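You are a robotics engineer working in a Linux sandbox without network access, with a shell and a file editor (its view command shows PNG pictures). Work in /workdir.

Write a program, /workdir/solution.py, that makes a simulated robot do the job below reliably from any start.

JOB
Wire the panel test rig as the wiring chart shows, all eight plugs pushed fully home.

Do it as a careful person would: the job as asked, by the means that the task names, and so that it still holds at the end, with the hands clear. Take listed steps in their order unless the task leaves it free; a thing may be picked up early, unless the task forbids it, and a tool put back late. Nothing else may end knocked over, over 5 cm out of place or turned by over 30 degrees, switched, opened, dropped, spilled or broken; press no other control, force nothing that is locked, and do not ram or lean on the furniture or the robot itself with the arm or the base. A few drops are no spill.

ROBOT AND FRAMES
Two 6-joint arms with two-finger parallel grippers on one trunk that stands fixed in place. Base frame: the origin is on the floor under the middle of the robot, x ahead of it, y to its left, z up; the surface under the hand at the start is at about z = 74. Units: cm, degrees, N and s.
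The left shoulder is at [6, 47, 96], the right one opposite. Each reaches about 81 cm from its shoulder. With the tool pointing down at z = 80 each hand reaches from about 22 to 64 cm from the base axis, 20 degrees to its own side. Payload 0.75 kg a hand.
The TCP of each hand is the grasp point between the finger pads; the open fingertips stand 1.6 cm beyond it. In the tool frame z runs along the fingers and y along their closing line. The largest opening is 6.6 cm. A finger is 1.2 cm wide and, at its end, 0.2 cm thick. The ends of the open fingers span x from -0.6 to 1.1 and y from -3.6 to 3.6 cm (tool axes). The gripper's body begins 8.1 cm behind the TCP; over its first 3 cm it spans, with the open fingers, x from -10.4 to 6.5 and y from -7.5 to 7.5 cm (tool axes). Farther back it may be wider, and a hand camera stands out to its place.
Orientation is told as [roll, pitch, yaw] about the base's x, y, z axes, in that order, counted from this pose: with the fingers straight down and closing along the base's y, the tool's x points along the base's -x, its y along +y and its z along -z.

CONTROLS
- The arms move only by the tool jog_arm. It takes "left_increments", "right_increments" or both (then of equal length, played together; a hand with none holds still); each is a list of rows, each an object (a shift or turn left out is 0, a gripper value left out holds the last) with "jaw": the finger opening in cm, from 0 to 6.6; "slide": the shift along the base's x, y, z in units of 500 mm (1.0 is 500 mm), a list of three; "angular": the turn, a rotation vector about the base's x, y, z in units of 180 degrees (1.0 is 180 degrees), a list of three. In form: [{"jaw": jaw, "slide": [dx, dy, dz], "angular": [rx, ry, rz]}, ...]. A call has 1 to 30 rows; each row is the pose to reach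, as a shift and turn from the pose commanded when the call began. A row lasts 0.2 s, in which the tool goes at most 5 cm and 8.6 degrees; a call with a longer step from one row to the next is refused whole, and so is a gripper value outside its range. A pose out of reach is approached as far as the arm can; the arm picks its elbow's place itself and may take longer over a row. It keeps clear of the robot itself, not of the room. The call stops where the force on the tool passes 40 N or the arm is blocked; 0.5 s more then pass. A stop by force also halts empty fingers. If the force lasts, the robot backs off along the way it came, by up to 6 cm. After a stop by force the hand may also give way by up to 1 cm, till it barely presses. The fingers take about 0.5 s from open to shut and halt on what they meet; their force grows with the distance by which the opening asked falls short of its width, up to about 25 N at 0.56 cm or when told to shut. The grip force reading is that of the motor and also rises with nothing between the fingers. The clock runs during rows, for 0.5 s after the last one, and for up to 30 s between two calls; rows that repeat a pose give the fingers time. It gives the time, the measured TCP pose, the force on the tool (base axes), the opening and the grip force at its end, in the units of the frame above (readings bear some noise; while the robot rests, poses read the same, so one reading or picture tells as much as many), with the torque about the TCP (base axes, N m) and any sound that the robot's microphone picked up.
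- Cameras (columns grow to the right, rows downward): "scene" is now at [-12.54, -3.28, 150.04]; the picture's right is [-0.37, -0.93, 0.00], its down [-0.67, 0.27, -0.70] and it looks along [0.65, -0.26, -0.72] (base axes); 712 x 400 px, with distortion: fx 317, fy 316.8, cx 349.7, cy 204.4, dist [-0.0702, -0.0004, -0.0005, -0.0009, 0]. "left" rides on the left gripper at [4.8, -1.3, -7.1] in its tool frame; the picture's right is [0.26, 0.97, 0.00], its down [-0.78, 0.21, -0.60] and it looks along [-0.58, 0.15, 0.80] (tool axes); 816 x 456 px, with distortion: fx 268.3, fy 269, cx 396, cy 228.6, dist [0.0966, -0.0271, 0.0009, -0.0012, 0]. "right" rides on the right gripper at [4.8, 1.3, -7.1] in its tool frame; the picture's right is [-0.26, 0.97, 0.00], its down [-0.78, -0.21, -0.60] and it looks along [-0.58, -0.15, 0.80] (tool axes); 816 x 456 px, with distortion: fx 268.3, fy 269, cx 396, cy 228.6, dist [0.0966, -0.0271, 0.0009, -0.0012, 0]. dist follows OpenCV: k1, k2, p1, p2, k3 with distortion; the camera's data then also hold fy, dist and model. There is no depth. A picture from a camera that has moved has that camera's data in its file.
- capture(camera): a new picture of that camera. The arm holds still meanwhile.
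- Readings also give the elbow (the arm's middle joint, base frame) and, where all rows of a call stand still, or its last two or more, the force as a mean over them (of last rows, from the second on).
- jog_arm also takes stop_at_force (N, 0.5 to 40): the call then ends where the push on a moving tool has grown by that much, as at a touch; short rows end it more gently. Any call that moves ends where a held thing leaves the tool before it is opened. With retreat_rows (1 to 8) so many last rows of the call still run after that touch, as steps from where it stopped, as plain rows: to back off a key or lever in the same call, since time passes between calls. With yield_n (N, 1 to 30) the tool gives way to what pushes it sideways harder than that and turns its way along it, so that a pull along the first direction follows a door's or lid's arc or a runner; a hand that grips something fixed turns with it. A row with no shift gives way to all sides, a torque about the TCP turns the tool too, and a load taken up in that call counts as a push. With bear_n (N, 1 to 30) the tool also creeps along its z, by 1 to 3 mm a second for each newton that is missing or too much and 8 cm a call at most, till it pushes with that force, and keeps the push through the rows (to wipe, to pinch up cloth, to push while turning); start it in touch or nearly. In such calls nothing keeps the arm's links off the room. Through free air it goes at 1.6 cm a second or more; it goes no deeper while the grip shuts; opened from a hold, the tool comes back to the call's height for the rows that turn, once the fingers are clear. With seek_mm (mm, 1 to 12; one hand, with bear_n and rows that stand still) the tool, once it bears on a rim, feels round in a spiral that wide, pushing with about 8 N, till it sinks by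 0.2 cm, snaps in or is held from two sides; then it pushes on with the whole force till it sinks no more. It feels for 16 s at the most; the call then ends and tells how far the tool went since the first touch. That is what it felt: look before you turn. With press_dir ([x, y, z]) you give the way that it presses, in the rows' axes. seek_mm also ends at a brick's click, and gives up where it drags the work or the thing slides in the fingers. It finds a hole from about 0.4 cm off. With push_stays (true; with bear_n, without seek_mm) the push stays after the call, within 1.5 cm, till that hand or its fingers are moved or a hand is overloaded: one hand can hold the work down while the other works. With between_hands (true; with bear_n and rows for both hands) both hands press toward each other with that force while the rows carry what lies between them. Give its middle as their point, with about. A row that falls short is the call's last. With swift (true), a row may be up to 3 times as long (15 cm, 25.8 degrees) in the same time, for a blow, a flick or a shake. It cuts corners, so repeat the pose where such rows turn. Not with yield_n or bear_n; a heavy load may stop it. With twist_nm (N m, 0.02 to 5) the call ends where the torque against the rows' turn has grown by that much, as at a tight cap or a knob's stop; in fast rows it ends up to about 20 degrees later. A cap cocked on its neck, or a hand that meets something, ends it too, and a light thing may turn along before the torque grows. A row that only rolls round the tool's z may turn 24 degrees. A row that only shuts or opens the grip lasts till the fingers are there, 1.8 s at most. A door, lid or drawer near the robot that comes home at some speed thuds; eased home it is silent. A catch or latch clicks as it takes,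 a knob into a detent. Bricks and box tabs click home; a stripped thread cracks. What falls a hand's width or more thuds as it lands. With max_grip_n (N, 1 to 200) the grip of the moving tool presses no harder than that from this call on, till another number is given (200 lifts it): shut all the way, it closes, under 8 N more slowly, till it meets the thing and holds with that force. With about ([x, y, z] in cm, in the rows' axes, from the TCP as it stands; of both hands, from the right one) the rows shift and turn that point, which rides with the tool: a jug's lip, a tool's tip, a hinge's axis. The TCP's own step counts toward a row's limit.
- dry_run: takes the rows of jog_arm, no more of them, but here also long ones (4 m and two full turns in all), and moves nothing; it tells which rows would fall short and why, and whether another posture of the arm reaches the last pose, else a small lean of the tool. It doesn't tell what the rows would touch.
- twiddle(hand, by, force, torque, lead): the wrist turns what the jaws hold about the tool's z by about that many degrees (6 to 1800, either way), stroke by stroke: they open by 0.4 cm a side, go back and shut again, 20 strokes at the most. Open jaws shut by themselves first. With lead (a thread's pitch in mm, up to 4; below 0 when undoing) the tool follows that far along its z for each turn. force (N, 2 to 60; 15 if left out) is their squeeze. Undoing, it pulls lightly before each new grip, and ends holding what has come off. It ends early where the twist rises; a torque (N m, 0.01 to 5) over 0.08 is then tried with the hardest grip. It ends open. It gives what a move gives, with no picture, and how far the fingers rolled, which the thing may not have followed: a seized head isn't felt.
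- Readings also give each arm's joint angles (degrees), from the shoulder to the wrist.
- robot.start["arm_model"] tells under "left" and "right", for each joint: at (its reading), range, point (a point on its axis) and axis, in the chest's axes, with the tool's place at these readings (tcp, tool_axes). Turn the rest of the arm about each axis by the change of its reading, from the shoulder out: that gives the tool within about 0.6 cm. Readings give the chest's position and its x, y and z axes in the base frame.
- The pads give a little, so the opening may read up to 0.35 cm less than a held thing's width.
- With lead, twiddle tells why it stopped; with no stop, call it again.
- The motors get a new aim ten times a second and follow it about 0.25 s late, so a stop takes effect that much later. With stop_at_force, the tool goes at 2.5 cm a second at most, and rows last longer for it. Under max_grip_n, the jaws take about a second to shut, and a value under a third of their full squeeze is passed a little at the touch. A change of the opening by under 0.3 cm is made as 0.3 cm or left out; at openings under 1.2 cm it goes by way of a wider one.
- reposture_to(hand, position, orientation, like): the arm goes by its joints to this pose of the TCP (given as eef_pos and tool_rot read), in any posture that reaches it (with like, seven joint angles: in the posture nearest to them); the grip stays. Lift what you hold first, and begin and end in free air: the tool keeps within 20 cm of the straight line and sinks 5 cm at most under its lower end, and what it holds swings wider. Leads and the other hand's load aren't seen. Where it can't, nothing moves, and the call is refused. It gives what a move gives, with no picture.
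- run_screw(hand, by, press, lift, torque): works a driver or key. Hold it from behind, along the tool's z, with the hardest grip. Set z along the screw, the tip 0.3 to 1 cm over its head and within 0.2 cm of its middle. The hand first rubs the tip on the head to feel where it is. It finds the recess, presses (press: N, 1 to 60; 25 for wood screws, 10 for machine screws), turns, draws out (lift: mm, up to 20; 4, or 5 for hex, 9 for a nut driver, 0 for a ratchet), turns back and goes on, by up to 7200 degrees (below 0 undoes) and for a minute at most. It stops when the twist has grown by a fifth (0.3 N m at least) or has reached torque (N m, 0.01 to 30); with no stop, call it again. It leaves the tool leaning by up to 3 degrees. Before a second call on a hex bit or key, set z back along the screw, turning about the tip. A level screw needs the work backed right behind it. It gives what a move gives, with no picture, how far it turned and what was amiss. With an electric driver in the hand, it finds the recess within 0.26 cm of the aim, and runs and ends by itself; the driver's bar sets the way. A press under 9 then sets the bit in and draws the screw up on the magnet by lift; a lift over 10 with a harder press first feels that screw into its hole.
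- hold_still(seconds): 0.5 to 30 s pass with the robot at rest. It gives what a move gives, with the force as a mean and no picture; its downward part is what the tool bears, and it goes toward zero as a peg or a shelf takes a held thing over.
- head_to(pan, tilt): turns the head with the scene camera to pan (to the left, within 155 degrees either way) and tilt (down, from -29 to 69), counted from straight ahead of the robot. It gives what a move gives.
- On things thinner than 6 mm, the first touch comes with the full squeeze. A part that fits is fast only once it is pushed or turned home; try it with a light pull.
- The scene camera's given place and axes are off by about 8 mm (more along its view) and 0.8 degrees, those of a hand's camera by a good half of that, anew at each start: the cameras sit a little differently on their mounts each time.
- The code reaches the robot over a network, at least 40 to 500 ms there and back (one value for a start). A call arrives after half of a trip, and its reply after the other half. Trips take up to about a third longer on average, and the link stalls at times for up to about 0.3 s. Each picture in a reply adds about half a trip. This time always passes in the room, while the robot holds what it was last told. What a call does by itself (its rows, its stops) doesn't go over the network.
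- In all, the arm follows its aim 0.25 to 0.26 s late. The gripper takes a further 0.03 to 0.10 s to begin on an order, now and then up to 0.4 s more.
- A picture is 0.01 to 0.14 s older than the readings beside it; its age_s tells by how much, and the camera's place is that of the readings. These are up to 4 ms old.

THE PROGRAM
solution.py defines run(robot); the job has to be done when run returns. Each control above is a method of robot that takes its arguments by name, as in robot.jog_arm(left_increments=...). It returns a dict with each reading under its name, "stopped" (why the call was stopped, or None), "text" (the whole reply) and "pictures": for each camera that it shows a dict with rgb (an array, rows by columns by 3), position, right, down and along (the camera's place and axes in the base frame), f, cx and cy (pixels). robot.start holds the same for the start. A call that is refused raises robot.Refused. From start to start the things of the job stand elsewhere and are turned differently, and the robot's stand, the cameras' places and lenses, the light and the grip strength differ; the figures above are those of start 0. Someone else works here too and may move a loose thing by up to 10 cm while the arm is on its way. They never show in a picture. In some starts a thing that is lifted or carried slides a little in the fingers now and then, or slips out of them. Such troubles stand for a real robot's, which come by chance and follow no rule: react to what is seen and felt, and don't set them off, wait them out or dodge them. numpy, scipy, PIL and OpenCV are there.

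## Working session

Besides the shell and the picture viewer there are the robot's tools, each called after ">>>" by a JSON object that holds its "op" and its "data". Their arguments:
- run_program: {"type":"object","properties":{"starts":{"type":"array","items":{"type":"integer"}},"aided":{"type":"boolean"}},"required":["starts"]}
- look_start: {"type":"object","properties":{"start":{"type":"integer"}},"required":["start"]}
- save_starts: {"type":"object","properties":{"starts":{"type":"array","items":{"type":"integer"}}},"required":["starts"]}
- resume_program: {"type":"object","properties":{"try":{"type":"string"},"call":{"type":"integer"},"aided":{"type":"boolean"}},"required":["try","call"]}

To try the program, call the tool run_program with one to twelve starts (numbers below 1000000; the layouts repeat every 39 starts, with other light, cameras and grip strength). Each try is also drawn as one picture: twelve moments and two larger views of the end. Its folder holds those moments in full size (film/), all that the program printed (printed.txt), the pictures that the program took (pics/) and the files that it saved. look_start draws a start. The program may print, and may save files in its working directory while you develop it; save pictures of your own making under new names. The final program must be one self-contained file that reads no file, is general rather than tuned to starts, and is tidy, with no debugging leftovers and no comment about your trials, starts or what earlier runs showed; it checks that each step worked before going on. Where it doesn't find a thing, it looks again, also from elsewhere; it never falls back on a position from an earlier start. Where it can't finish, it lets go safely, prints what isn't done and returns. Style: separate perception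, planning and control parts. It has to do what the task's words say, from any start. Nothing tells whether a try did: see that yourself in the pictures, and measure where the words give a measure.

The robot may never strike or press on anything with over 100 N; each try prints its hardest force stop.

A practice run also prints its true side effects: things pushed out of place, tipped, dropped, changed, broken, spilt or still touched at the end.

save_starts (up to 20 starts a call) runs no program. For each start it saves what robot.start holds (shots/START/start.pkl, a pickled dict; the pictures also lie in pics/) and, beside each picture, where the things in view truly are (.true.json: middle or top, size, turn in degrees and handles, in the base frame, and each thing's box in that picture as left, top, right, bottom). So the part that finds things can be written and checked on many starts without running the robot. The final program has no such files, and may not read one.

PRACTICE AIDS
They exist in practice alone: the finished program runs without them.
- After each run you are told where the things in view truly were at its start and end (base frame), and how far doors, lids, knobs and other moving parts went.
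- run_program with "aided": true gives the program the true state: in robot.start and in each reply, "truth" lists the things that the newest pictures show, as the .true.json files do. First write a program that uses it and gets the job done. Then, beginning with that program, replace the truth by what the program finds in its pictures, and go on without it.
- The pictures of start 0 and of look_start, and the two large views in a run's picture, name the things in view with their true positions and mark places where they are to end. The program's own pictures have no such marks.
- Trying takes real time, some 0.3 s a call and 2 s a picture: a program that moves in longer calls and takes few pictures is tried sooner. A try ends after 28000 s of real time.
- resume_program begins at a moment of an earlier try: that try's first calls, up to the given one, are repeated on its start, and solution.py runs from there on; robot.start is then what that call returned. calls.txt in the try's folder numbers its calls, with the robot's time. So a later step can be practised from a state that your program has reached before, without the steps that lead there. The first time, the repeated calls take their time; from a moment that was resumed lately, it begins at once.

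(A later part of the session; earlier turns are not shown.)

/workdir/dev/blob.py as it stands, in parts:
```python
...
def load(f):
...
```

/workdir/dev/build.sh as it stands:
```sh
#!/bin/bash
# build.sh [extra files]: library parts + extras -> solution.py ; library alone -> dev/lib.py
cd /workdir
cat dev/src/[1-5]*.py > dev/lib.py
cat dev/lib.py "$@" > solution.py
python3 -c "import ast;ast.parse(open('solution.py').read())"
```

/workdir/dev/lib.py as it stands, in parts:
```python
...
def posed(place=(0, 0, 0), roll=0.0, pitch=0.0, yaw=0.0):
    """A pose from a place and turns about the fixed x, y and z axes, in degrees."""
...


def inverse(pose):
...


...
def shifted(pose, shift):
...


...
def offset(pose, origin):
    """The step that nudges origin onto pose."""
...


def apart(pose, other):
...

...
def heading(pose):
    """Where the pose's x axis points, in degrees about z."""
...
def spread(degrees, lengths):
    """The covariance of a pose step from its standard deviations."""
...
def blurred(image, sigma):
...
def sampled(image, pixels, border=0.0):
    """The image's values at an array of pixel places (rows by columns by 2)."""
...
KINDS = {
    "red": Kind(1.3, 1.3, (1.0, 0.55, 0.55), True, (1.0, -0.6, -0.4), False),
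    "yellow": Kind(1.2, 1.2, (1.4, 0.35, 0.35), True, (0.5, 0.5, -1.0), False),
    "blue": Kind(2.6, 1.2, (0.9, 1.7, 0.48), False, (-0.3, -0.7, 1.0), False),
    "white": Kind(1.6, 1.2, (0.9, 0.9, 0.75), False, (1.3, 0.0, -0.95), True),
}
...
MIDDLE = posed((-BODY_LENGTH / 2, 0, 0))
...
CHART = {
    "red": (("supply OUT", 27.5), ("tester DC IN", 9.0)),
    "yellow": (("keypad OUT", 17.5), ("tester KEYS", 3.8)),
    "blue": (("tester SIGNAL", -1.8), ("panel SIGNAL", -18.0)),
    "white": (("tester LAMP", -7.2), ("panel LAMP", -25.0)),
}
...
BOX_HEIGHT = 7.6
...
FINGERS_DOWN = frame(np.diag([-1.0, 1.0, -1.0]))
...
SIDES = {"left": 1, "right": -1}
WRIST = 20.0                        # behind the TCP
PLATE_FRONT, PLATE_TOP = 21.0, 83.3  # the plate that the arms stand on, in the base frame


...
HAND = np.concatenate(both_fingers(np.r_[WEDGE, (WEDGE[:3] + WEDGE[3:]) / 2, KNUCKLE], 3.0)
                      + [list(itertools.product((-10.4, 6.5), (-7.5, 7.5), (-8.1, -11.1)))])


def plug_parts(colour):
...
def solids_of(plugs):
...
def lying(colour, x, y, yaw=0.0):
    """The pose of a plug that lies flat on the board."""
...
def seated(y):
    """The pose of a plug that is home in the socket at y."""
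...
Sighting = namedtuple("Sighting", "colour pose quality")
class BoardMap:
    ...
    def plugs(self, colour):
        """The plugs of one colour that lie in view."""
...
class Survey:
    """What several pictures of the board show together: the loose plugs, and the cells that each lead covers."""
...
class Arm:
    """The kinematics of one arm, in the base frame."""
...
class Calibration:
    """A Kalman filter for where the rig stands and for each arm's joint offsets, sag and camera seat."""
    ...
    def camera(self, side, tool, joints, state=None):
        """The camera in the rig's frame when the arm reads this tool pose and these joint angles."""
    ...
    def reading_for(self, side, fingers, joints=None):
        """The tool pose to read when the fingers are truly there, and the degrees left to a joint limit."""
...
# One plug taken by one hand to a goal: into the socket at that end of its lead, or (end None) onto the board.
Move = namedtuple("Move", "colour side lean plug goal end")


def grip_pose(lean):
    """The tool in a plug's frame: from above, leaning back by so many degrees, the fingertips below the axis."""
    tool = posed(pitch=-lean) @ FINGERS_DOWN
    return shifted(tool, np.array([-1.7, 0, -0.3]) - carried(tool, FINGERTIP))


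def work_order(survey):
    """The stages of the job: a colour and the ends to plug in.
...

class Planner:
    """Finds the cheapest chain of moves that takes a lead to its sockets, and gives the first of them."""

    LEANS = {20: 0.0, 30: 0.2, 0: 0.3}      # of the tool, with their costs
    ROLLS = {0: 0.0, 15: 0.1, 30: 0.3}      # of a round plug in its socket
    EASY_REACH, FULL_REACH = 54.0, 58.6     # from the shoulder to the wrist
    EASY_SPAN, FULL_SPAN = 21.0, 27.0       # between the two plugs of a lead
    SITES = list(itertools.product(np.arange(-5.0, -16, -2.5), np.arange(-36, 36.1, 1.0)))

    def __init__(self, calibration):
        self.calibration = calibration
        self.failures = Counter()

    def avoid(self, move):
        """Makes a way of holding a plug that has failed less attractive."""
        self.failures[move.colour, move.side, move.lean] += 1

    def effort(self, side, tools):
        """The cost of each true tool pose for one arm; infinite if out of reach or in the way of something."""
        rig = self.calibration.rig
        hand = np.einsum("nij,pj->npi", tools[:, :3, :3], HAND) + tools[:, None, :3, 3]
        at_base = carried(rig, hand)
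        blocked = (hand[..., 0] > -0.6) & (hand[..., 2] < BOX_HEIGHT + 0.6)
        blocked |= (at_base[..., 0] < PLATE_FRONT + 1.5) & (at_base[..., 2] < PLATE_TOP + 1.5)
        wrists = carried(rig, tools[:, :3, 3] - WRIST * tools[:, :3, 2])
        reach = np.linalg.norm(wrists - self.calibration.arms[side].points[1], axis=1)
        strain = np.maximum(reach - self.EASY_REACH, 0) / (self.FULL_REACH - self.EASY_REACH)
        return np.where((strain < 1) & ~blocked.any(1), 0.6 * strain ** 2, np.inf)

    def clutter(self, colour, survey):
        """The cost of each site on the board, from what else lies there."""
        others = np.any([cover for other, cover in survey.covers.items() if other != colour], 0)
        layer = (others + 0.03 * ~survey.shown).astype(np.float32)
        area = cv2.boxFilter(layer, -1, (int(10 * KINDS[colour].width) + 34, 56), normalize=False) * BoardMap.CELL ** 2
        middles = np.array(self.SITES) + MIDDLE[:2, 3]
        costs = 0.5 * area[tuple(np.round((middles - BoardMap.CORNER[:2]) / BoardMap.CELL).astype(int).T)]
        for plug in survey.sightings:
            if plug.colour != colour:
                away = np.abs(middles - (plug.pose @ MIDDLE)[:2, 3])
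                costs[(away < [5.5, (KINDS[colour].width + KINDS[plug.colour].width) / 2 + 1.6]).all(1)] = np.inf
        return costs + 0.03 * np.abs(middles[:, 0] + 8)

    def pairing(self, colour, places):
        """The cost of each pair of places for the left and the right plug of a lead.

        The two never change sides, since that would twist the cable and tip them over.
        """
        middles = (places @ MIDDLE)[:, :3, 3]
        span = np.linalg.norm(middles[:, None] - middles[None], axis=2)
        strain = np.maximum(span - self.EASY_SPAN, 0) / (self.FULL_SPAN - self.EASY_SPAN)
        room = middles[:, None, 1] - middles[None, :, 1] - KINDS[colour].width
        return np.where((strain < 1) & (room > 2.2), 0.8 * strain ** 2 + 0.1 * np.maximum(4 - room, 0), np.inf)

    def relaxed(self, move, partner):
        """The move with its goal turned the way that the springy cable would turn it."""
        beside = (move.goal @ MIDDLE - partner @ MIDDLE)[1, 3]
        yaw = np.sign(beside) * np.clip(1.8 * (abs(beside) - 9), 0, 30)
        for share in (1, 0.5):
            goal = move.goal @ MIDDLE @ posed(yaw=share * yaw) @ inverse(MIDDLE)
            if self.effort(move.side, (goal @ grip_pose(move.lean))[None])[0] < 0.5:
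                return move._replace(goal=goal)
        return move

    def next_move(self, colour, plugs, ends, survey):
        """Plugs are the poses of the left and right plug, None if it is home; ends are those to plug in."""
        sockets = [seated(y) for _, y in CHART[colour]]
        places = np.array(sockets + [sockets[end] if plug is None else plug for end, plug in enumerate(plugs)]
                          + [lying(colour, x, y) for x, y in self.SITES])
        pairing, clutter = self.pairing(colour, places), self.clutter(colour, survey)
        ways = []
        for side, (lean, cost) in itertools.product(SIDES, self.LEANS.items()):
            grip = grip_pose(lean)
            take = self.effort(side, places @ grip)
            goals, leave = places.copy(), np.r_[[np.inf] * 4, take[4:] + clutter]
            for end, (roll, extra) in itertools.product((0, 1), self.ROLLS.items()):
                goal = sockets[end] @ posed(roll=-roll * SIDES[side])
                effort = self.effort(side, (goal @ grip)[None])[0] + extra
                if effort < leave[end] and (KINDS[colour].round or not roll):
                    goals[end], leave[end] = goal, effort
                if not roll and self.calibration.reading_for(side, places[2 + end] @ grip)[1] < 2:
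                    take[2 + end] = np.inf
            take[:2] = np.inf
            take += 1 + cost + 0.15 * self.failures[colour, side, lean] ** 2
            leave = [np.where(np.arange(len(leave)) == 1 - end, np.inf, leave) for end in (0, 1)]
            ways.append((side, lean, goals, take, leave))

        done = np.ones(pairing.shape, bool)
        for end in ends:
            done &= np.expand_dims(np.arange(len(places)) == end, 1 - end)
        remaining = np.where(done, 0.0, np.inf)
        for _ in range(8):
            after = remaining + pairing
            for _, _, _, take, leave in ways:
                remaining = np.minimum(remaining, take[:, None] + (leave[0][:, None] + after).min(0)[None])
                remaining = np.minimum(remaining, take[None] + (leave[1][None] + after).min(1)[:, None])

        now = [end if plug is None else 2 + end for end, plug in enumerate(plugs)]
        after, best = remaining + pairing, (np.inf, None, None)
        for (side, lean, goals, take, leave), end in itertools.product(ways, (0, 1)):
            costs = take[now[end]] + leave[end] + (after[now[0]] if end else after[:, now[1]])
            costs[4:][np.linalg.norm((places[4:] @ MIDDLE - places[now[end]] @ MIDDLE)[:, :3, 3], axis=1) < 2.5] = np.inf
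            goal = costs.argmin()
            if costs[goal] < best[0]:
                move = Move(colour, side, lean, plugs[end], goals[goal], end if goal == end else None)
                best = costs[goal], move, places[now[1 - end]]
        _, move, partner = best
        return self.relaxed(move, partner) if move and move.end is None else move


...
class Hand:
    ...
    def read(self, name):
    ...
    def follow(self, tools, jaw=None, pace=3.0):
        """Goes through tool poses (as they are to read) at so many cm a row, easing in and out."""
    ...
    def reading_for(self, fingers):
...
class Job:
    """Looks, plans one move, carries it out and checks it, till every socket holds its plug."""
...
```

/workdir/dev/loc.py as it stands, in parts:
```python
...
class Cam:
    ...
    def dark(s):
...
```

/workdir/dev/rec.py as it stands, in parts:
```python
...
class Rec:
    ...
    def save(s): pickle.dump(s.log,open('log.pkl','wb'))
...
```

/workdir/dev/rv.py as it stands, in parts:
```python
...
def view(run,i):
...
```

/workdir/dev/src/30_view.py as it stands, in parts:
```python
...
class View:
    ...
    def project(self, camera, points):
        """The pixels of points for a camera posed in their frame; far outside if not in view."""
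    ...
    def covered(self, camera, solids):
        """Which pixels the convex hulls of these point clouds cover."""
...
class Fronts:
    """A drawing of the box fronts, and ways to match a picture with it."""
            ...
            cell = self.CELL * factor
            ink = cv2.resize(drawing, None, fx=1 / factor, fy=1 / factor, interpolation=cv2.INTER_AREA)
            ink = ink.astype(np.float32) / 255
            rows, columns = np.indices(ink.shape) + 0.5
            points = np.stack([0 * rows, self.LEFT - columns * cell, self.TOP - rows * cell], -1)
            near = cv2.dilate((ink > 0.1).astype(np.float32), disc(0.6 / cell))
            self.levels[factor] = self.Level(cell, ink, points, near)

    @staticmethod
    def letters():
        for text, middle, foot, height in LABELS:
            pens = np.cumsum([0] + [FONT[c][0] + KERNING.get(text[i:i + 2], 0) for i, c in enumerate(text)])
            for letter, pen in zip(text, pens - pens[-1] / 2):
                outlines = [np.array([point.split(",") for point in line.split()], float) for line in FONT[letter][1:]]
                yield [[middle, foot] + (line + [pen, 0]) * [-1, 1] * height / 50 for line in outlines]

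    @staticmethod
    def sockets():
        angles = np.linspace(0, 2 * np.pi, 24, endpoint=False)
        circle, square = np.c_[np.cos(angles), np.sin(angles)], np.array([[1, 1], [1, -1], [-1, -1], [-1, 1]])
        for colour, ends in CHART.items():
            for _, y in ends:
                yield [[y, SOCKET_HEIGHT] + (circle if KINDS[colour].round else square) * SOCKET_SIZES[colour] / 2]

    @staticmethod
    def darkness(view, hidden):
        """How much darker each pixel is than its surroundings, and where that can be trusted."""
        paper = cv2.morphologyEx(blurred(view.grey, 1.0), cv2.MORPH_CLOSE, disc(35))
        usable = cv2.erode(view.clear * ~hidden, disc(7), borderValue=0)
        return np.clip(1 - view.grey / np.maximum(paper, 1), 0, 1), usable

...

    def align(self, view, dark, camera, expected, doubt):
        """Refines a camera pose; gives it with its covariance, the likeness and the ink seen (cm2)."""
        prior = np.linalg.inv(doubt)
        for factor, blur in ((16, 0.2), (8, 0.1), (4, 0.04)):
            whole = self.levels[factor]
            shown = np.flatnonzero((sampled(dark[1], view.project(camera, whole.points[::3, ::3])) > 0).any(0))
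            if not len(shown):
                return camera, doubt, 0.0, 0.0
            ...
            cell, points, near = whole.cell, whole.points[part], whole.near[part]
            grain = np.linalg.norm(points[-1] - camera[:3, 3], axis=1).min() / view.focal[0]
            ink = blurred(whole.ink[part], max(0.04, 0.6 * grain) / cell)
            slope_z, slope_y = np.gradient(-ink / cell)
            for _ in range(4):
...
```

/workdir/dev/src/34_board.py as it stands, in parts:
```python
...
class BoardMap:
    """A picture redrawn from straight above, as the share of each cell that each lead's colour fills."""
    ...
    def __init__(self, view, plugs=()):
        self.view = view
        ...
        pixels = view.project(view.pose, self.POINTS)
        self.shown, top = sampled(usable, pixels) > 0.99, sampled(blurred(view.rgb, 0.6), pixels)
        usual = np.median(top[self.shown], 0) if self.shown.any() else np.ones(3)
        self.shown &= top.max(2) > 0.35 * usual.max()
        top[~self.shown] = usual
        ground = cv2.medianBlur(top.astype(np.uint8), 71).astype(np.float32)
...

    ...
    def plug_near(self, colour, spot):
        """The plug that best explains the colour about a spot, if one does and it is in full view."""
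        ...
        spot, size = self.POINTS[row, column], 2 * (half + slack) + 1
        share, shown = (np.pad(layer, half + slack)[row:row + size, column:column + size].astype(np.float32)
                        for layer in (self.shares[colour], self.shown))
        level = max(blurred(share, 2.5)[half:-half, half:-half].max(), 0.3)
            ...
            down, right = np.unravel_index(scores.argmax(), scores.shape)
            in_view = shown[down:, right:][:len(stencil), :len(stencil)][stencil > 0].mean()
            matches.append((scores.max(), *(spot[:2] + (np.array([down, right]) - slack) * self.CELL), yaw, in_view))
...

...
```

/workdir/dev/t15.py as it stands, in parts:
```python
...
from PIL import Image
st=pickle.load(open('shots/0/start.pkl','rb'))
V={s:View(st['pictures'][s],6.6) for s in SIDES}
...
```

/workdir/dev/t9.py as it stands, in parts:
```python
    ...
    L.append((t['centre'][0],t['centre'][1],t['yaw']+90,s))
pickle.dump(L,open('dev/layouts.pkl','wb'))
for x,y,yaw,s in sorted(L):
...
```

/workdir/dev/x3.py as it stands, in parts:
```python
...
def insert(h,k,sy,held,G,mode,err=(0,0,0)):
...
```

View /workdir/view/a.png

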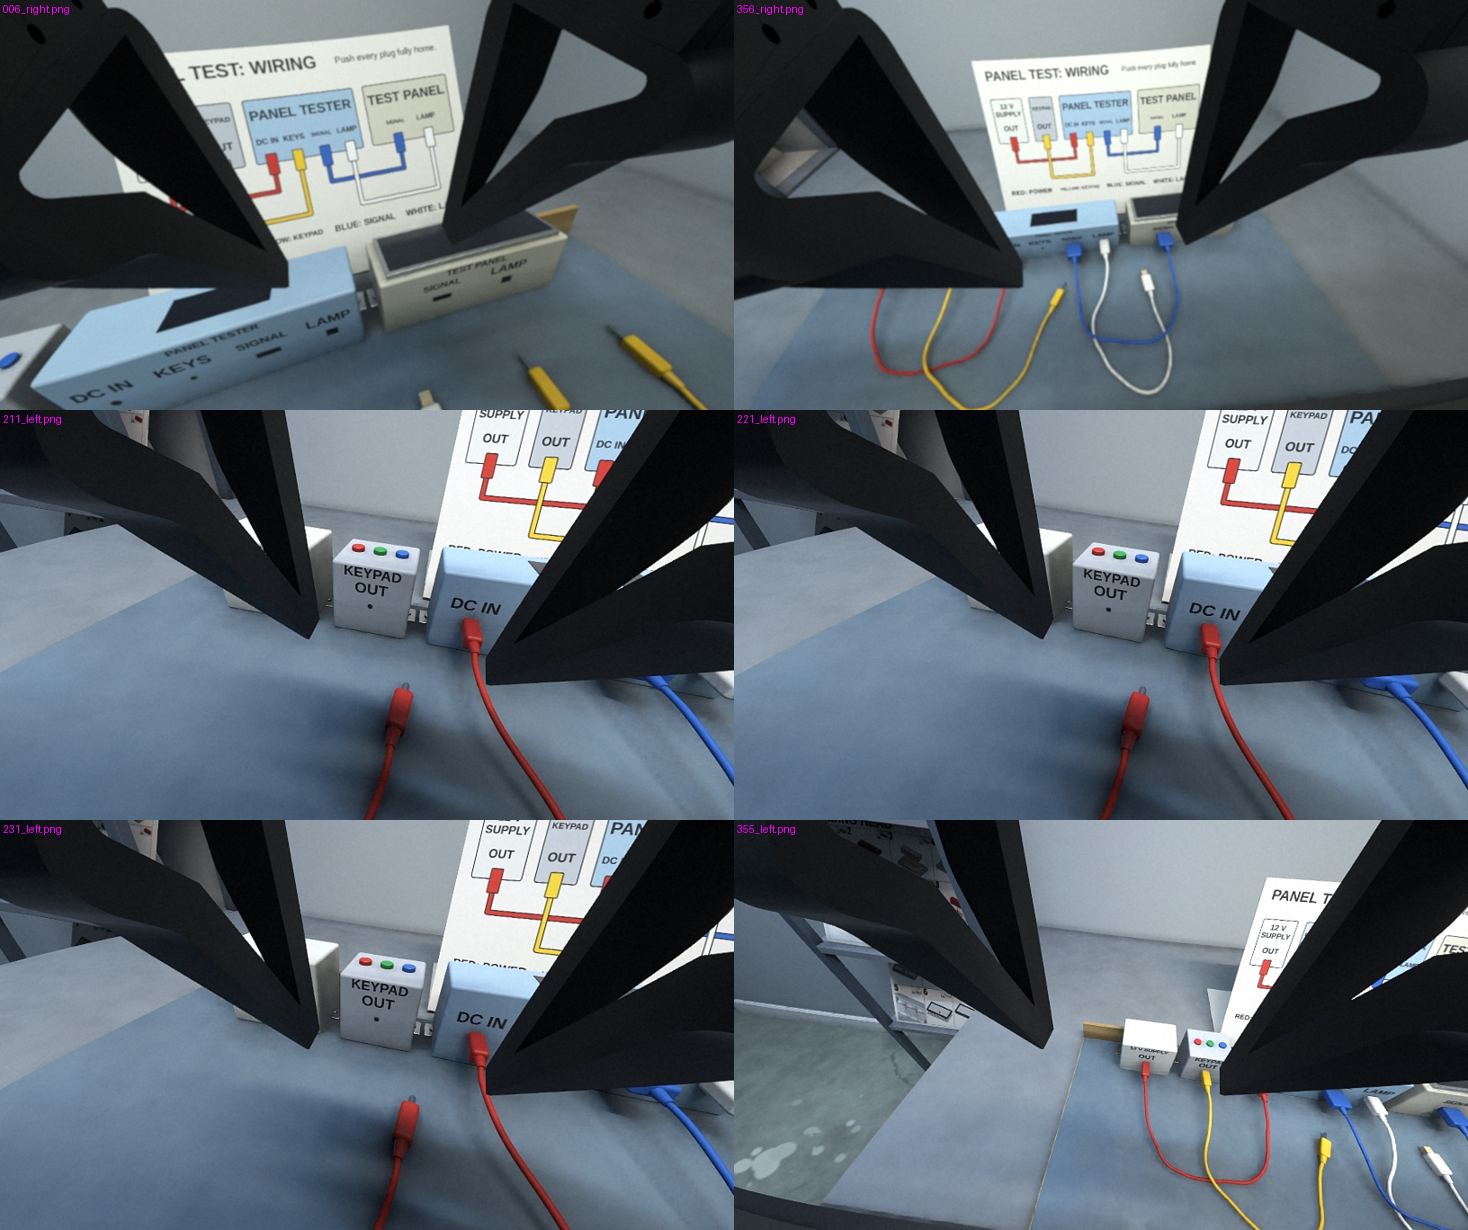

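```bash
cd /workdir; head -8 runs/015_start11/printed.txt | cut -c1-150; python3 - <<'E'
p='dev/src/30_view.py'; s=open(p).read()
old=s[s.index("            grain = np.linalg.norm"):s.index("            slope_z, slope_y")]
new='''            ink = self.as_seen(view, dark, camera, whole.ink[part], points, near, cell)
'''
s=s.replace(old,new)
s=s.replace('''    def align(self, view''','''    @staticmethod
    def as_seen(view, dark, camera, ink, points, near, cell):
        """The drawing, blurred as much as fits the picture best."""
        pixels = view.project(camera, points)
        chosen = (sampled(dark[1], pixels) > 0.99) & (near > 0)
        if chosen.sum() < 20:
            return ink
        seen, rays = sampled(dark[0], pixels)[chosen], points[chosen] - camera[:3, 3]
        grain = np.median(rays @ camera[:3, 2]) / view.focal[0] / cell
        slant = min(np.median(np.linalg.norm(rays, axis=1) / np.linalg.norm(rays[:, :2], axis=1)), 3)
        options = [cv2.GaussianBlur(ink, (0, 0), sigmaX=max(size * grain, 0.5), sigmaY=max(size * grain * slant, 0.5))
                   for size in (0.45, 0.7, 1.0, 1.4)]
        return max(options, key=lambda option: option[chosen] @ seen / (np.linalg.norm(option[chosen]) + 1e-6))

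    def align(self, view''')
open(p,'w').write(s)
p='dev/src/34_board.py'; s=open(p).read()
s=s.replace('''        self.shown, top = sampled(usable, pixels) > 0.99, sampled(blurred(view.rgb, 0.6), pixels)
        usual = np.median(top[self.shown], 0) if self.shown.any() else np.ones(3)
        self.shown &= top.max(2) > 0.35 * usual.max()
''','''        self.framed, top = sampled(usable, pixels) > 0.99, sampled(blurred(view.rgb, 0.6), pixels)
        usual = np.median(top[self.framed], 0) if self.framed.any() else np.ones(3)
        self.shown = self.framed & (top.max(2) > 0.3 * usual.max())
''')
s=s.replace('''        share, shown = (np.pad(layer, half + slack)[row:row + size, column:column + size].astype(np.float32)
                        for layer in (self.shares[colour], self.shown))''','''        share, shown, framed = (np.pad(layer, half + slack)[row:row + size, column:column + size].astype(np.float32)
                                for layer in (self.shares[colour], self.shown, self.framed))''')
s=s.replace("in_view = shown[down:, right:]","in_view = framed[down:, right:]")
open(p,'w').write(s)
E
dev/build.sh; cat > dev/t17.py <<'E'
import sys; sys.path.insert(0,'dev')
from rv import *
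F=Fronts()
for rn,idx,pl in (('runs/015_start11',(1,2,6,8,9,10,18,21,30),[('red',9),('white',-7.2)]),('runs/015_start11',(40,41,43,51,66),[('red',9),('white',-7.2),('blue',-1.8),('blue',-18)]),('runs/015_start11',(70,71,77,110,114,117),[('red',9),('red',27.5),('yellow',17.5),('white',-7.2),('blue',-1.8),('blue',-18)]),('runs/013_start37',(5,6,9,10,12,13,19,26,27,30),[('red',9),('white',-7.2)])):
  o=[]
  for i in idx:
    v=view(rn,i); dark=F.darkness(v,v.covered(v.pose,solids_of([(k,seated(y)) for k,y in pl] if i>12 else [])))
    c,cov,l,ink=F.align(v,dark,v.pose,v.pose,spread(.5,.3)); o.append('%d:%.3f/%.2f/%.2f'%(i,l,np.sqrt(cov[3,3]),apart(c,v.pose)))
  print(*o)
for i in (41,44,47):
    v=view('runs/015_start11',i); print(BoardMap(v).plug_near('red',np.array([-7.8,13.6,.6]))[2])
E
python3 dev/t17.py
```

```text
   #5 pic2 r like 0.735 ink 22.1 [0. 0. 0. 0. 0. 0.] NOT LOCATED
   #5 pic2 r like 0.964 ink 17.0 [-0.16 -2.29 -0.62  7.86  1.05 -0.05] 
   #10 pic4 l like 0.984 ink 10.5 [ 1.58 -3.19  0.79  0.1  -1.15  0.23] 
   #10 pic4 l like 0.982 ink 7.2 [ 0.06  0.04 -0.09 -0.04  0.02 -0.16] 
rig (42.44 -11.83 75.23 | 0.0 0.0 0.8) true (41.75 -12.50 75.00 | 0.0 0.0 0.0)
   #12 pic5 l like 0.942 ink 4.4 [-0.02 -0.1   0.31  0.05  0.03  0.05] 
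   #13 pic6 r like 0.920 ink 11.6 [-0.26  0.05  0.01  0.07 -0.16 -0.12] 
#13 t=25 pic6 survey r(-6.5,4.6,0,q1.0) r(-6.5,13.5,-1,q1.0) b(-6.4,22.5,-1,q0.9) b(-6.4,31.5,0,q0.9) w(-6.5,-4.4,0,q1.0) r(-6.5,13.6,1,q0.9) r(-6.6,4
1:0.018/0.14/0.13 2:0.982/0.03/0.03 6:0.966/0.16/0.09 8:0.967/0.16/0.06 9:0.987/0.04/0.04 10:0.993/0.05/0.00 18:0.916/0.17/0.04 21:0.909/0.17/0.06 30:0.893/0.17/0.11
40:0.863/0.19/0.07 41:0.994/0.04/0.08 43:0.845/0.19/0.08 51:0.828/0.20/0.04 66:0.809/0.20/0.07
70:0.924/0.21/0.03 71:0.774/0.21/0.06 77:0.855/0.19/0.12 110:0.812/0.19/0.11 114:0.968/0.04/0.03 117:0.816/0.04/0.00
5:0.968/0.16/0.06 6:0.953/0.16/0.10 9:0.989/0.03/0.02 10:0.990/0.00/0.01 12:0.962/0.17/0.07 13:0.932/0.18/0.05 19:0.989/0.03/0.03 26:0.959/0.18/0.15 27:0.917/0.18/0.09 30:0.941/0.17/0.05
1.0
1.0
1.0
```

```bash
cd /workdir; ls runs/015_start11/film; python3 - <<'E'
from PIL import Image
import glob
F=sorted(glob.glob('runs/015_start11/film/*.png')); print(Image.open(F[0]).size)
W=Image.new('RGB',(1400,800))
a=Image.open('shots/11/pics/000_scene.png') if glob.glob('shots/11/pics/000_scene.png') else None
for n,i in enumerate((2,5,7)):
    im=Image.open(F[i]).convert('RGB'); W.paste(im.resize((700,394)),((n%2)*700,(n//2)*400))
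if a: W.paste(a.convert('RGB'),(700,400))
W.save('view/a.png')
E
cat > dev/x4.py <<'E'


def run(robot):
    j=Job(robot); h=j.hands['right']
    j.hands['left'].follow([posed((36, 30, 100), pitch=-20) @ FINGERS_DOWN])
    h.follow([posed((33,-12,95))@FINGERS_DOWN])
    first=True
    for y in (-10,-32):
      for lean,yaw in ((0,0),(20,0),(30,0),(20,-40),(20,40),(0,40)):
        o=[]
        for x in range(36,17,-1):
            T=posed((x,y,77),pitch=-lean,yaw=yaw)@FINGERS_DOWN
            st=offset(T,h.tool)
            r=robot.dry_run(right_increments=[{"angular": (st[:3] / np.pi).tolist(), "slide": (st[3:] / 50).tolist()}])
            if first: print(r['text']); first=False
            t=r['text']
            if 'short' in t and 'none' not in t.lower() and 'no row' not in t.lower(): print(y,lean,yaw,x,t[:260].replace('\n',' ')); break
        else: print(y,lean,yaw,'free',t[:100])
E
dev/build.sh dev/x4.py
```

```text
00_0s.png
01_43s.png
02_81s.png
03_104s.png
04_148s.png
05_213s.png
06_298s.png
07_416s.png
08_573s.png
09_675s.png
10_789s.png
11_880s.png
(640, 400)
```

View /workdir/view/a.png

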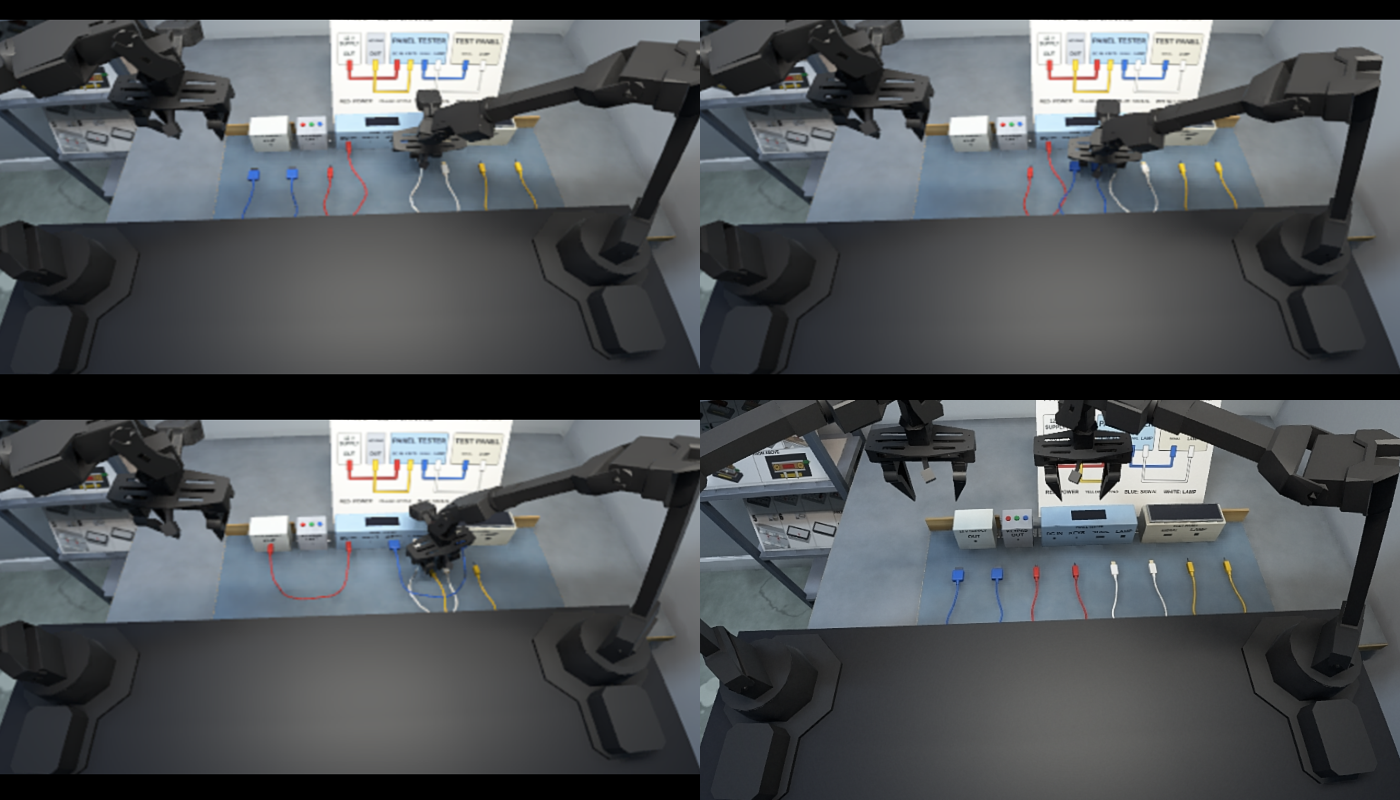

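>>> {"op": "run_program", "data": {"starts": [11], "aided": true}}

```text
start 11: the program ran to its end; ended at 23 s after 154 calls; force stops 0; side effects: none; picture: runs/016_start11/film.png
truly, at the start (base frame, cm): blue signal lead middle [23.7, 14.5, 75.3]; blue plug middle [33.8, 19.0, 75.6], turned -90.0 degrees; blue plug middle [33.8, 10.0, 75.6], turned -90.0 degrees; red power lead middle [23.7, -3.5, 75.3]; red plug middle [33.9, 1.0, 75.6], turned -90.0 degrees; red plug middle [33.9, -8.0, 75.6], turned -90.0 degrees; white lamp lead middle [23.7, -21.5, 75.3]; white plug middle [33.8, -17.0, 75.6], turned -90.0 degrees; white plug middle [33.8, -26.0, 75.6], turned -90.0 degrees; yellow keypad lead middle [23.7, -39.5, 75.3]; yellow plug middle [34.1, -35.0, 75.6], turned -90.0 degrees; yellow plug middle [34.1, -44.0, 75.6], turned -90.0 degrees; panel test rig middle [32.8, -12.5, 78.3], turned -90.0 degrees; wiring chart middle [60.8, -21.2, 87.3], turned -92.0 degrees
truly, at the end (base frame, cm): blue signal lead middle [23.7, 14.5, 75.3]; blue plug middle [33.8, 19.0, 75.6], turned -90.0 degrees; blue plug middle [33.8, 10.0, 75.6], turned -90.0 degrees; red power lead middle [23.7, -3.5, 75.3]; red plug middle [33.9, 1.0, 75.6], turned -90.0 degrees; red plug middle [33.9, -8.0, 75.6], turned -90.0 degrees; white lamp lead middle [23.7, -21.5, 75.3]; white plug middle [33.8, -17.0, 75.6], turned -90.0 degrees; white plug middle [33.8, -26.0, 75.6], turned -90.0 degrees; yellow keypad lead middle [23.7, -39.5, 75.3]; yellow plug middle [34.1, -35.0, 75.6], turned -90.0 degrees; yellow plug middle [34.1, -44.0, 75.6], turned -90.0 degrees; panel test rig middle [32.8, -12.5, 78.3], turned -90.0 degrees; wiring chart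 middle [60.8, -21.2, 87.3], turned -92.0 degrees
e base axes)
-10 30 0 27 right hand would fall short: row 1 (row 1: the arm would meet the robot's body; short by 0.9 cm and 1.0 degrees; no clear posture reaches the last pose from here; it does with the tool turned by [-9.0, 11.0, -5.0] degrees about the base axes)
-10 20 -40 24 right hand would fall short: row 1 (row 1: the arm would meet the robot's body; short by 1.2 cm and 3.0 degrees; no clear posture reaches the last pose from here; it does with the tool turned by [-1.0, 15.0, -4.0] degrees about the base axes)
-10 20 40 24 right hand would fall short: row 1 (row 1: the arm would meet the robot's body; short by 1.2 cm and 3.0 degrees; no clear posture reaches the last pose from here; it does with the tool turned by [-10.0, 11.0, 0.0] degrees about the base axes)
-10 0 40 23 right hand would fall short: row 1 (row 1: the arm would meet the robot's body; short by 0.6 cm and 1.0 degrees; no clear posture reaches the last pose from here; it does with the tool turned by [-10.0, 11.0, 0.0] degrees about the base axes)
-32 0 0 20 right hand would fall short: row 1 (row 1: the arm would meet the robot's body; short by 0.8 cm and 0.0 degrees; no clear posture reaches the last pose from here; it does with the tool turned by [-11.0, 11.0, 0.0] degrees about the base axes)
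-32 20 0 25 right hand would fall short: row 1 (row 1: the arm would meet the robot's body; short by 1.0 cm and 1.0 degrees; no clear posture reaches the last pose from here; it does with the tool turned by [-10.0, 11.0, -4.0] degrees about the base axes)
-32 30 0 27 right hand would fall short: row 1 (row 1: the arm would meet the robot's body; short by 1.1 cm and 1.0 degrees; no clear posture reaches the last pose from here; it does with the tool turned by [-9.0, 11.0, -5.0] degrees about the base axes)
-32 20 -40 24 right hand would fall short: row 1 (row 1: the arm would meet the robot's body; short by 1.8 cm and 3.0 degrees; no clear posture reaches the last pose from here; it does with the tool turned by [-1.0, 15.0, -4.0] degrees about the base axes)
-32 20 40 30 right hand would fall short: row 1 (row 1: the arm can't take that pose from this posture; short by 0.6 cm and 1.0 degrees; another posture of the arm reaches the last pose)
-32 0 40 23 right hand would fall short: row 1 (row 1: the arm would meet the robot's body; short by 0.9 cm and 1.0 degrees; no clear posture reaches the last pose from here; it does with the tool turned by [-10.0, 11.0, 0.0] degrees about the base axes)
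```

```bash
cd /workdir; python3 - <<'E'
p='dev/src/20_model.py'; s=open(p).read()
s=s.replace("PLATE_FRONT, PLATE_TOP = 21.0, 83.3  # the plate that the arms stand on, in the base frame\n","PLATE_FRONT = 18.0                  # of the plate that the arms stand on, in the base frame\n")
s=s.replace('''                      + [list(itertools.product((-10.4, 6.5), (-7.5, 7.5), (-8.1, -11.1)))])
''','''                      + [list(itertools.product((-10.4, 6.5), (-7.5, 7.5), (-8.1, -11.1)))])
HAND_BACK = np.array([[3, -5.5, -8], [3, 5.5, -8], [3, 0, -15.5]])
''')
open(p,'w').write(s)
p='dev/src/45_plan.py'; s=open(p).read()
old=s[s.index('class Planner:'):]
new='''class Planner:
    """Finds the cheapest chain of moves that takes a lead to its sockets, and gives the first of them.

    A lead that has far to go is walked there, one plug at a time, by whichever hand can reach it.
    """

    LEANS = {20: 0.0, 30: 0.2, 0: 0.3}      # of the tool, with their costs
    ROLLS = {0: 0.0, 15: 0.1, 30: 0.3}      # of a round plug in its socket
    EASY_REACH, FULL_REACH = 54.0, 58.6     # from the shoulder to the wrist
    EASY_SPAN, FULL_SPAN = 21.0, 27.0       # between the two plugs of a lead
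    SITES = np.array(list(itertools.product(np.arange(-6.4, -17, -2.5), np.arange(-36, 36.1))))  # for a plug's middle
    YAWS = np.arange(-75, 76, 15)

    def __init__(self, calibration):
        self.calibration = calibration
        self.failures = Counter()
        self.visits = {(colour, end): np.zeros(len(self.SITES)) for colour in CHART for end in (0, 1)}

    def avoid(self, move):
        """Makes a way of holding a plug that has failed less attractive."""
        self.failures[move.colour, move.side, move.lean] += 1

    def effort(self, side, tools):
        """The cost of each true tool pose for one arm; infinite if out of reach or in the way of something."""
        def placed(poses, points):
            return np.einsum("nij,pj->npi", poses[:, :3, :3], points) + poses[:, None, :3, 3]

        hand, at_base = placed(tools, HAND), self.calibration.rig @ tools
        blocked = ((hand[..., 0] > -0.6) & (hand[..., 2] < BOX_HEIGHT + 0.6)).any(1)
        blocked |= (placed(at_base, HAND_BACK)[..., 0] < PLATE_FRONT + 2.5).any(1)
        wrists = at_base[:, :3, 3] - WRIST * at_base[:, :3, 2]
        reach = np.linalg.norm(wrists - self.calibration.arms[side].points[1], axis=1)
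        strain = np.maximum(reach - self.EASY_REACH, 0) / (self.FULL_REACH - self.EASY_REACH)
        return np.where((strain < 1) & ~blocked, 0.6 * strain ** 2, np.inf)

    def clutter(self, colour, survey):
        """The cost of each site on the board, from what else lies there."""
        others = np.any([cover for other, cover in survey.covers.items() if other != colour], 0)
        layer = (others + 0.03 * ~survey.shown).astype(np.float32)
        area = cv2.boxFilter(layer, -1, (int(10 * KINDS[colour].width) + 34, 56), normalize=False) * BoardMap.CELL ** 2
        costs = 0.5 * area[tuple(np.round((self.SITES - BoardMap.CORNER[:2]) / BoardMap.CELL).astype(int).T)]
        for plug in survey.sightings:
            if plug.colour != colour:
                room = [5.5, (KINDS[colour].width + KINDS[plug.colour].width) / 2 + 1.6]
                costs[(np.abs(self.SITES - (plug.pose @ MIDDLE)[:2, 3]) < room).all(1)] = np.inf
        return costs + 0.03 * np.abs(self.SITES[:, 0] + 8)

    def pairing(self, colour, places):
        """For each pair of places of the left and the right plug: its cost, and how the cable turns the two.

        They never change sides, since that would twist the cable and tip them over.
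        """
        middles = (places @ MIDDLE)[:, :3, 3]
        chords = middles[:, None] - middles[None]
        span, room = np.linalg.norm(chords, axis=2), chords[..., 1] - KINDS[colour].width
        strain = np.maximum(span - self.EASY_SPAN, 0) / (self.FULL_SPAN - self.EASY_SPAN)
        costs = np.where((strain < 1) & (room > 2.2), 0.8 * strain ** 2 + 0.1 * np.maximum(4 - room, 0), np.inf)
        slant, opening = 0.5 * np.degrees(np.arctan2(-chords[..., 0], chords[..., 1])), 1.8 * (span - 9)
        return costs, np.clip([slant + opening, slant - opening], -60, 60)

    def way(self, colour, side, lean, places, yaws, clutter):
        """What it costs to take each plug from each pair of places, and to leave it at each place, with one hold."""
        grip, indices = grip_pose(lean), np.indices(yaws.shape[1:])
        efforts = np.array([self.effort(side, places @ swung(yaw) @ grip) for yaw in self.YAWS])
        likely = 0.5 * efforts[1:-1] + 0.25 * (np.minimum(efforts[:-2], 3) + np.minimum(efforts[2:], 3))
        likely[:, :2] = np.inf
        fixed = 1 + self.LEANS[lean] + 0.15 * self.failures[colour, side, lean] ** 2
        take = fixed + likely[np.round((yaws - self.YAWS[1]) / 15).astype(int), indices]
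        goals, leave = places.copy(), np.full((2, len(places)), np.inf)
        for end in (0, 1):
            leave[end, 4:] = efforts[len(self.YAWS) // 2, 4:] + clutter + 0.15 * self.visits[colour, end] ** 2
            for roll, extra in self.ROLLS.items():
                goal = places[end] @ posed(roll=-roll * SIDES[side])
                effort = self.effort(side, (goal @ grip)[None])[0] + extra
                if effort < leave[end, end] and (KINDS[colour].round or not roll):
                    goals[end], leave[end, end] = goal, effort
        return Way(side, lean, fixed, take, leave, goals)

    def feasible(self, move):
        """Whether the arm's joints allow the poses of a move."""
        grip = grip_pose(move.lean)
        return self.effort(move.side, (move.goal @ grip)[None])[0] < np.inf and all(
            self.calibration.reading_for(move.side, shifted(pose @ grip, [0, 0, lift]))[1] > 2
            for pose in (move.plug, move.goal) for lift in (0, 8))

    def next_move(self, colour, plugs, ends, survey):
        """Plugs are the poses of the left and right plug, None if it is home; ends are those to plug in."""
        sockets = [seated(y) for _, y in CHART[colour]]
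        places = np.array(sockets + [lying(colour, *((sockets[0] if plug is None else plug) @ MIDDLE)[:2, 3])
                                     for plug in plugs] + [lying(colour, x, y) for x, y in self.SITES])
        places[2:] = places[2:] @ inverse(MIDDLE)
        (pairing, yaws), clutter = self.pairing(colour, places), self.clutter(colour, survey)
        ways = [self.way(colour, side, lean, places, yaws, clutter) for side in SIDES for lean in self.LEANS]

        done = np.ones(pairing.shape, bool)
        for end in ends:
            done &= np.expand_dims(np.arange(len(places)) == end, 1 - end)
        remaining = np.where(done, 0.0, np.inf)
        for _ in range(9):
            after = remaining + pairing
            for way in ways:
                remaining = np.minimum(remaining, way.take[0] + (way.leave[0][:, None] + after).min(0)[None])
                remaining = np.minimum(remaining, way.take[1] + (way.leave[1][None] + after).min(1)[:, None])

        now = [end if plug is None else 2 + end for end, plug in enumerate(plugs)]
        after, options = remaining + pairing, []
        for way, end in itertools.product(ways, (end for end in (0, 1) if plugs[end] is not None)):
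            pairs = np.s_[now[0], :] if end else np.s_[:, now[1]]
            costs = way.fixed + self.effort(way.side, (plugs[end] @ grip_pose(way.lean))[None]) + way.leave[end]
            costs += after[pairs]
            costs[4:][np.linalg.norm(self.SITES - (plugs[end] @ MIDDLE)[:2, 3], axis=1) < 2.5] = np.inf
            options += [(costs[goal], way, end, goal, yaws[end][pairs][goal])
                        for goal in costs.argsort()[:3] if costs[goal] < np.inf]
        for _, way, end, goal, yaw in sorted(options, key=lambda option: option[0]):
            for share in (0,) if goal == end else (0.8, 0.4, 0):
                move = Move(colour, way.side, way.lean, plugs[end], way.goals[goal] @ swung(share * yaw),
                            end if goal == end else None)
                if self.feasible(move):
                    if move.end is None:
                        self.visits[colour, end] += np.linalg.norm(self.SITES - self.SITES[goal - 4], axis=1) < 2.6
                    return move


'''
s=s.replace(old,new)
s=s.replace('''def grip_pose(lean):''','''# One hand with one lean of its tool: what it costs to take and to leave the left and the right plug.
Way = namedtuple("Way", "side lean fixed take leave goals")


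def swung(yaw):
    """Turns a plug about the middle of its body."""
    return MIDDLE @ posed(yaw=yaw) @ inverse(MIDDLE)


def grip_pose(lean):''')
s=s.replace('goal end")\n\n\n# One hand','goal end")\n\n# One hand')
open(p,'w').write(s)
E
cat > dev/t16.py <<'E'
import sys,pickle,time; sys.path.insert(0,'dev')
from lib import *
st=pickle.load(open('shots/0/start.pkl','rb')); arms={s:Arm(st,s) for s in SIDES}
Y={'blue':(31.5,22.5),'red':(13.5,4.5),'white':(-4.5,-13.5),'yellow':(-22.5,-31.5)}
rng=np.random.default_rng(0)
def survey(P):
    S=Survey(); S.shown[:]=True
    for k,pp in P.items():
        for e,p in enumerate(pp):
            if p is not None: S.sightings.append(Sighting(k,p,1))
        t=[(seated(CHART[k][e][1]) if p is None else p)[:2,3] for e,p in enumerate(pp)]; d=max((33-abs(t[0][1]-t[1][1]))/2,2); x=(t[0][0]+t[1][0])/2-3.8-d
        im=np.zeros(BoardMap.SIZE,np.uint8); pts=np.array([t[0],[x,t[0][1]],[x,t[1][1]],t[1]]); cv2.polylines(im,[((pts-BoardMap.CORNER[:2])*10)[:,::-1].astype(np.int32)],False,1,5); S.covers[k]=im>0
    return S
for x,y,yaw,s in sorted(pickle.load(open('dev/layouts.pkl','rb')))[::int(sys.argv[1])]:
    C=Calibration(arms,posed((x+.7,y,75),yaw=yaw)@posed((8.95,0,0))); PL=Planner(C); t0=time.time()
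    P={k:[lying(k,-6.46,y) for y in Y[k]] for k in Y}; o=''; n=0
    for k,ends in work_order(survey(P)):
        while any(P[k][e] is not None for e in ends) and n<30:
            m=PL.next_move(k,P[k],ends,survey(P)); n+=1
            if m is None: o+=' FAIL'; break
            e=[p is m.plug for p in P[k]].index(True); P[k][e]=None if m.end is not None else m.goal
            pl=np.array([seated(CHART[k][e][1]) if p is None else p for e,p in enumerate(P[k])]); yw=PL.pairing(k,pl)[1][:,0,1]
            P[k]=[None if p is None else p@swung(w+rng.normal()*12-heading(p)) for p,w in zip(P[k],yw)]
            roll=np.degrees(np.arcsin(m.goal[2,1]))
            o+=f" {k[0]}{e}{m.side[0].upper()}{'' if m.lean==20 else '/%.0f'%m.lean}"+(f'({m.goal[0,3]:.0f},{m.goal[1,3]:.0f})' if m.end is None else '!'+('r%.0f'%roll if roll else ''))
    print(f'{s:2d} {x:4.1f} {y:5.1f} n={n} {(time.time()-t0)/n:.2f}s',o)
E
dev/build.sh; python3 dev/t16.py 2
```

```text
11 32.8 -12.5 n=16 0.40s  r1R! w0R! b1L(-5,18) b0L(-10,23) b1R(-8,-0) b0R(-5,5) b1R! b0R! r0L! y0R(-8,-10) y1R(-8,-21) y0R(-8,6) y1R(-8,1) y0R!r15 y1R! w1R!
 7 33.7 -16.1 n=16 0.41s  r1R! w0R! b1L(-8,18) b0L(-8,23) b1R(-8,-0) b0R(-5,5) b1R! b0R! r0L! y0R(-8,-10) y1R(-8,-21) y0R(-8,6) y1R(-8,1) y0R!r15 y1R! w1R!
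24 33.8 -16.1 n=16 0.39s  r1R! w0R! b1L(-8,18) b0L(-8,23) b1R(-8,-0) b0R(-5,5) b1R! b0R! r0L! y0R(-8,-10) y1R(-8,-21) y0R(-8,6) y1R(-8,1) y0R!r15 y1R! w1R!
21 36.7  -2.8 n=15 0.40s  r1L! w0R! b1L(-8,18) b0L(-8,23) b1L(-8,-0) b0L(-5,5) b1R! b0R! r0L! y0R(-8,-10) y1R(-15,-17) y0R(-15,9) y1R!r15 y0L! w1R!
 4 36.9  -6.8 n=15 0.40s  r1L! w0R! b1L(-8,4) b0L(-8,18) b1R(-8,-3) b0L(-8,4) b1R! b0R! r0L! y0R(-8,-10) y1R(-15,-17) y0R(-15,9) y1R! y0L! w1R!
25 37.8 -17.5 n=15 0.38s  r1R! w0R! b1L(-8,18) b0L(-8,23) b1R(-8,-0) b0R(-5,5) b1R! b0R! r0R!r30 y0R(-8,-10) y1R(-15,-17) y0R(-15,9) y1R! y0R!r15 w1R!
26 37.8 -12.5 n=15 0.36s  r1R! w0R! b1L(-8,18) b0L(-13,23) b1R(-8,-0) b0R/30(-5,5) b1R! b0R! r0L! y0R(-8,-10) y1R(-15,-17) y0R(-15,9) y1R! y0R!r30 w1R!
12 37.8 -11.0 n=15 0.37s  r1R! w0R! b1L/30(-10,4) b0L(-10,18) b1R(-8,-3) b0L/30(-8,5) b1R! b0R! r0L! y0R(-8,-10) y1R(-15,-17) y0R(-15,9) y1R! y0R!r30 w1R!
16 38.2 -12.7 n=15 0.39s  r1R! w0R! b1L(-8,18) b0L(-13,23) b1R/30(-8,-0) b0R/30(-5,5) b1R! b0R! r0L! y0R(-8,-10) y1R(-15,-17) y0R(-15,9) y1R! y0R!r30 w1R!
10 38.5 -16.2 n=15 0.39s  r1R! w0R! b1L(-8,18) b0L(-13,23) b1R(-8,-0) b0R(-5,5) b1R! b0R! r0R/30!r30 y0R(-8,-10) y1R(-15,-17) y0R(-15,9) y1R! y0R!r15 w1R!
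17 41.7 -12.6 n=15 0.38s  r1R!r15 w0R! b1L(-10,18) b0L(-15,23) b1R/30(-8,-1) b0R/30(-5,5) b1R! b0R! r0L! y0R(-8,-10) y1R(-15,-17) y0R(-15,9) y1R! y0R!r30 w1R!
28 42.1  -7.2 n=15 0.40s  r1R!r30 w0R! b1L(-10,4) b0L(-8,18) b1R(-8,-3) b0L/30(-8,4) b1R! b0R! r0L! y0R(-8,-10) y1R(-15,-17) y0R(-15,10) y1R!r15 y0L! w1R!
 1 42.7  -7.0 n=15 0.40s  r1R!r30 w0R! b1L/30(-8,4) b0L(-8,18) b1R(-8,-3) b0L/30(-8,4) b1R! b0R! r0L! y0R(-8,-10) y1R(-15,-17) y0R(-15,9) y1R!r15 y0L! w1R!
14 42.8  -2.5 n=15 0.37s  r1L! w0R! b1L(-8,18) b0L(-8,23) b1L(-13,-1) b0L(-8,5) b1R! b0R/30! r0L! y0R(-8,-10) y1R(-15,-17) y0R(-15,9) y1R!r30 y0L! w1R!
30 46.9 -16.8 n=16 0.42s  r1R!r15 w0R! b1L(-13,18) b0L(-15,23) b1R(-10,-0) b0R/30(-5,5) b1R! b0R! r0R/30(-15,22) r0L!r-15 y0R(-8,-10) y1R(-15,-17) y0R(-15,9) y1R! y0R!r30 w1R!
15 47.3 -22.2 n=15 0.42s  r1R! w0R! b1R/30(-8,18) b0L(-13,23) b1R(-8,-0) b0R(-5,5) b1R! b0R! r0R/30!r30 y0R(-8,-10) y1R(-15,-17) y0R(-15,9) y1R! y0R!r15 w1R!
 3 47.8 -22.5 n=15 0.42s  r1R! w0R! b1R/30(-8,18) b0L(-13,23) b1R(-8,-0) b0R(-5,5) b1R! b0R! r0R/30!r30 y0R(-8,-10) y1R(-15,-17) y0R(-15,9) y1R! y0R!r15 w1R!
13 47.8 -17.5 n=16 0.39s  r1R!r15 w0R! b1L(-15,17) b0L(-13,23) b1R(-8,-0) b0R/30(-5,5) b1R! b0R! r0R/30(-15,23) r0L!r-15 y0R(-8,-10) y1R(-15,-17) y0R(-15,9) y1R! y0R!r30 w1R!
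 0 49.1 -21.3 n=16 0.39s  r1R!r15 w0R! b1L/30(-15,17) b0L(-13,23) b1R(-8,-0) b0R(-5,5) b1R! b0R! r0R/30(-15,28) r0L!r-15 y0R(-8,-10) y1R(-15,-17) y0R(-15,9) y1R! y0R!r30 w1R!
19 49.9 -21.0 n=17 0.38s  r1R!r15 w0R! b1L/30(-15,17) b0L(-15,23) b1R(-10,-0) b0R(-5,5) b1R! b0R! r0R/30(-15,26) r0L/0(-13,31) r0L!r-30 y0R(-8,-10) y1R(-15,-17) y0R(-15,9) y1R! y0R!r30 w1R!
```

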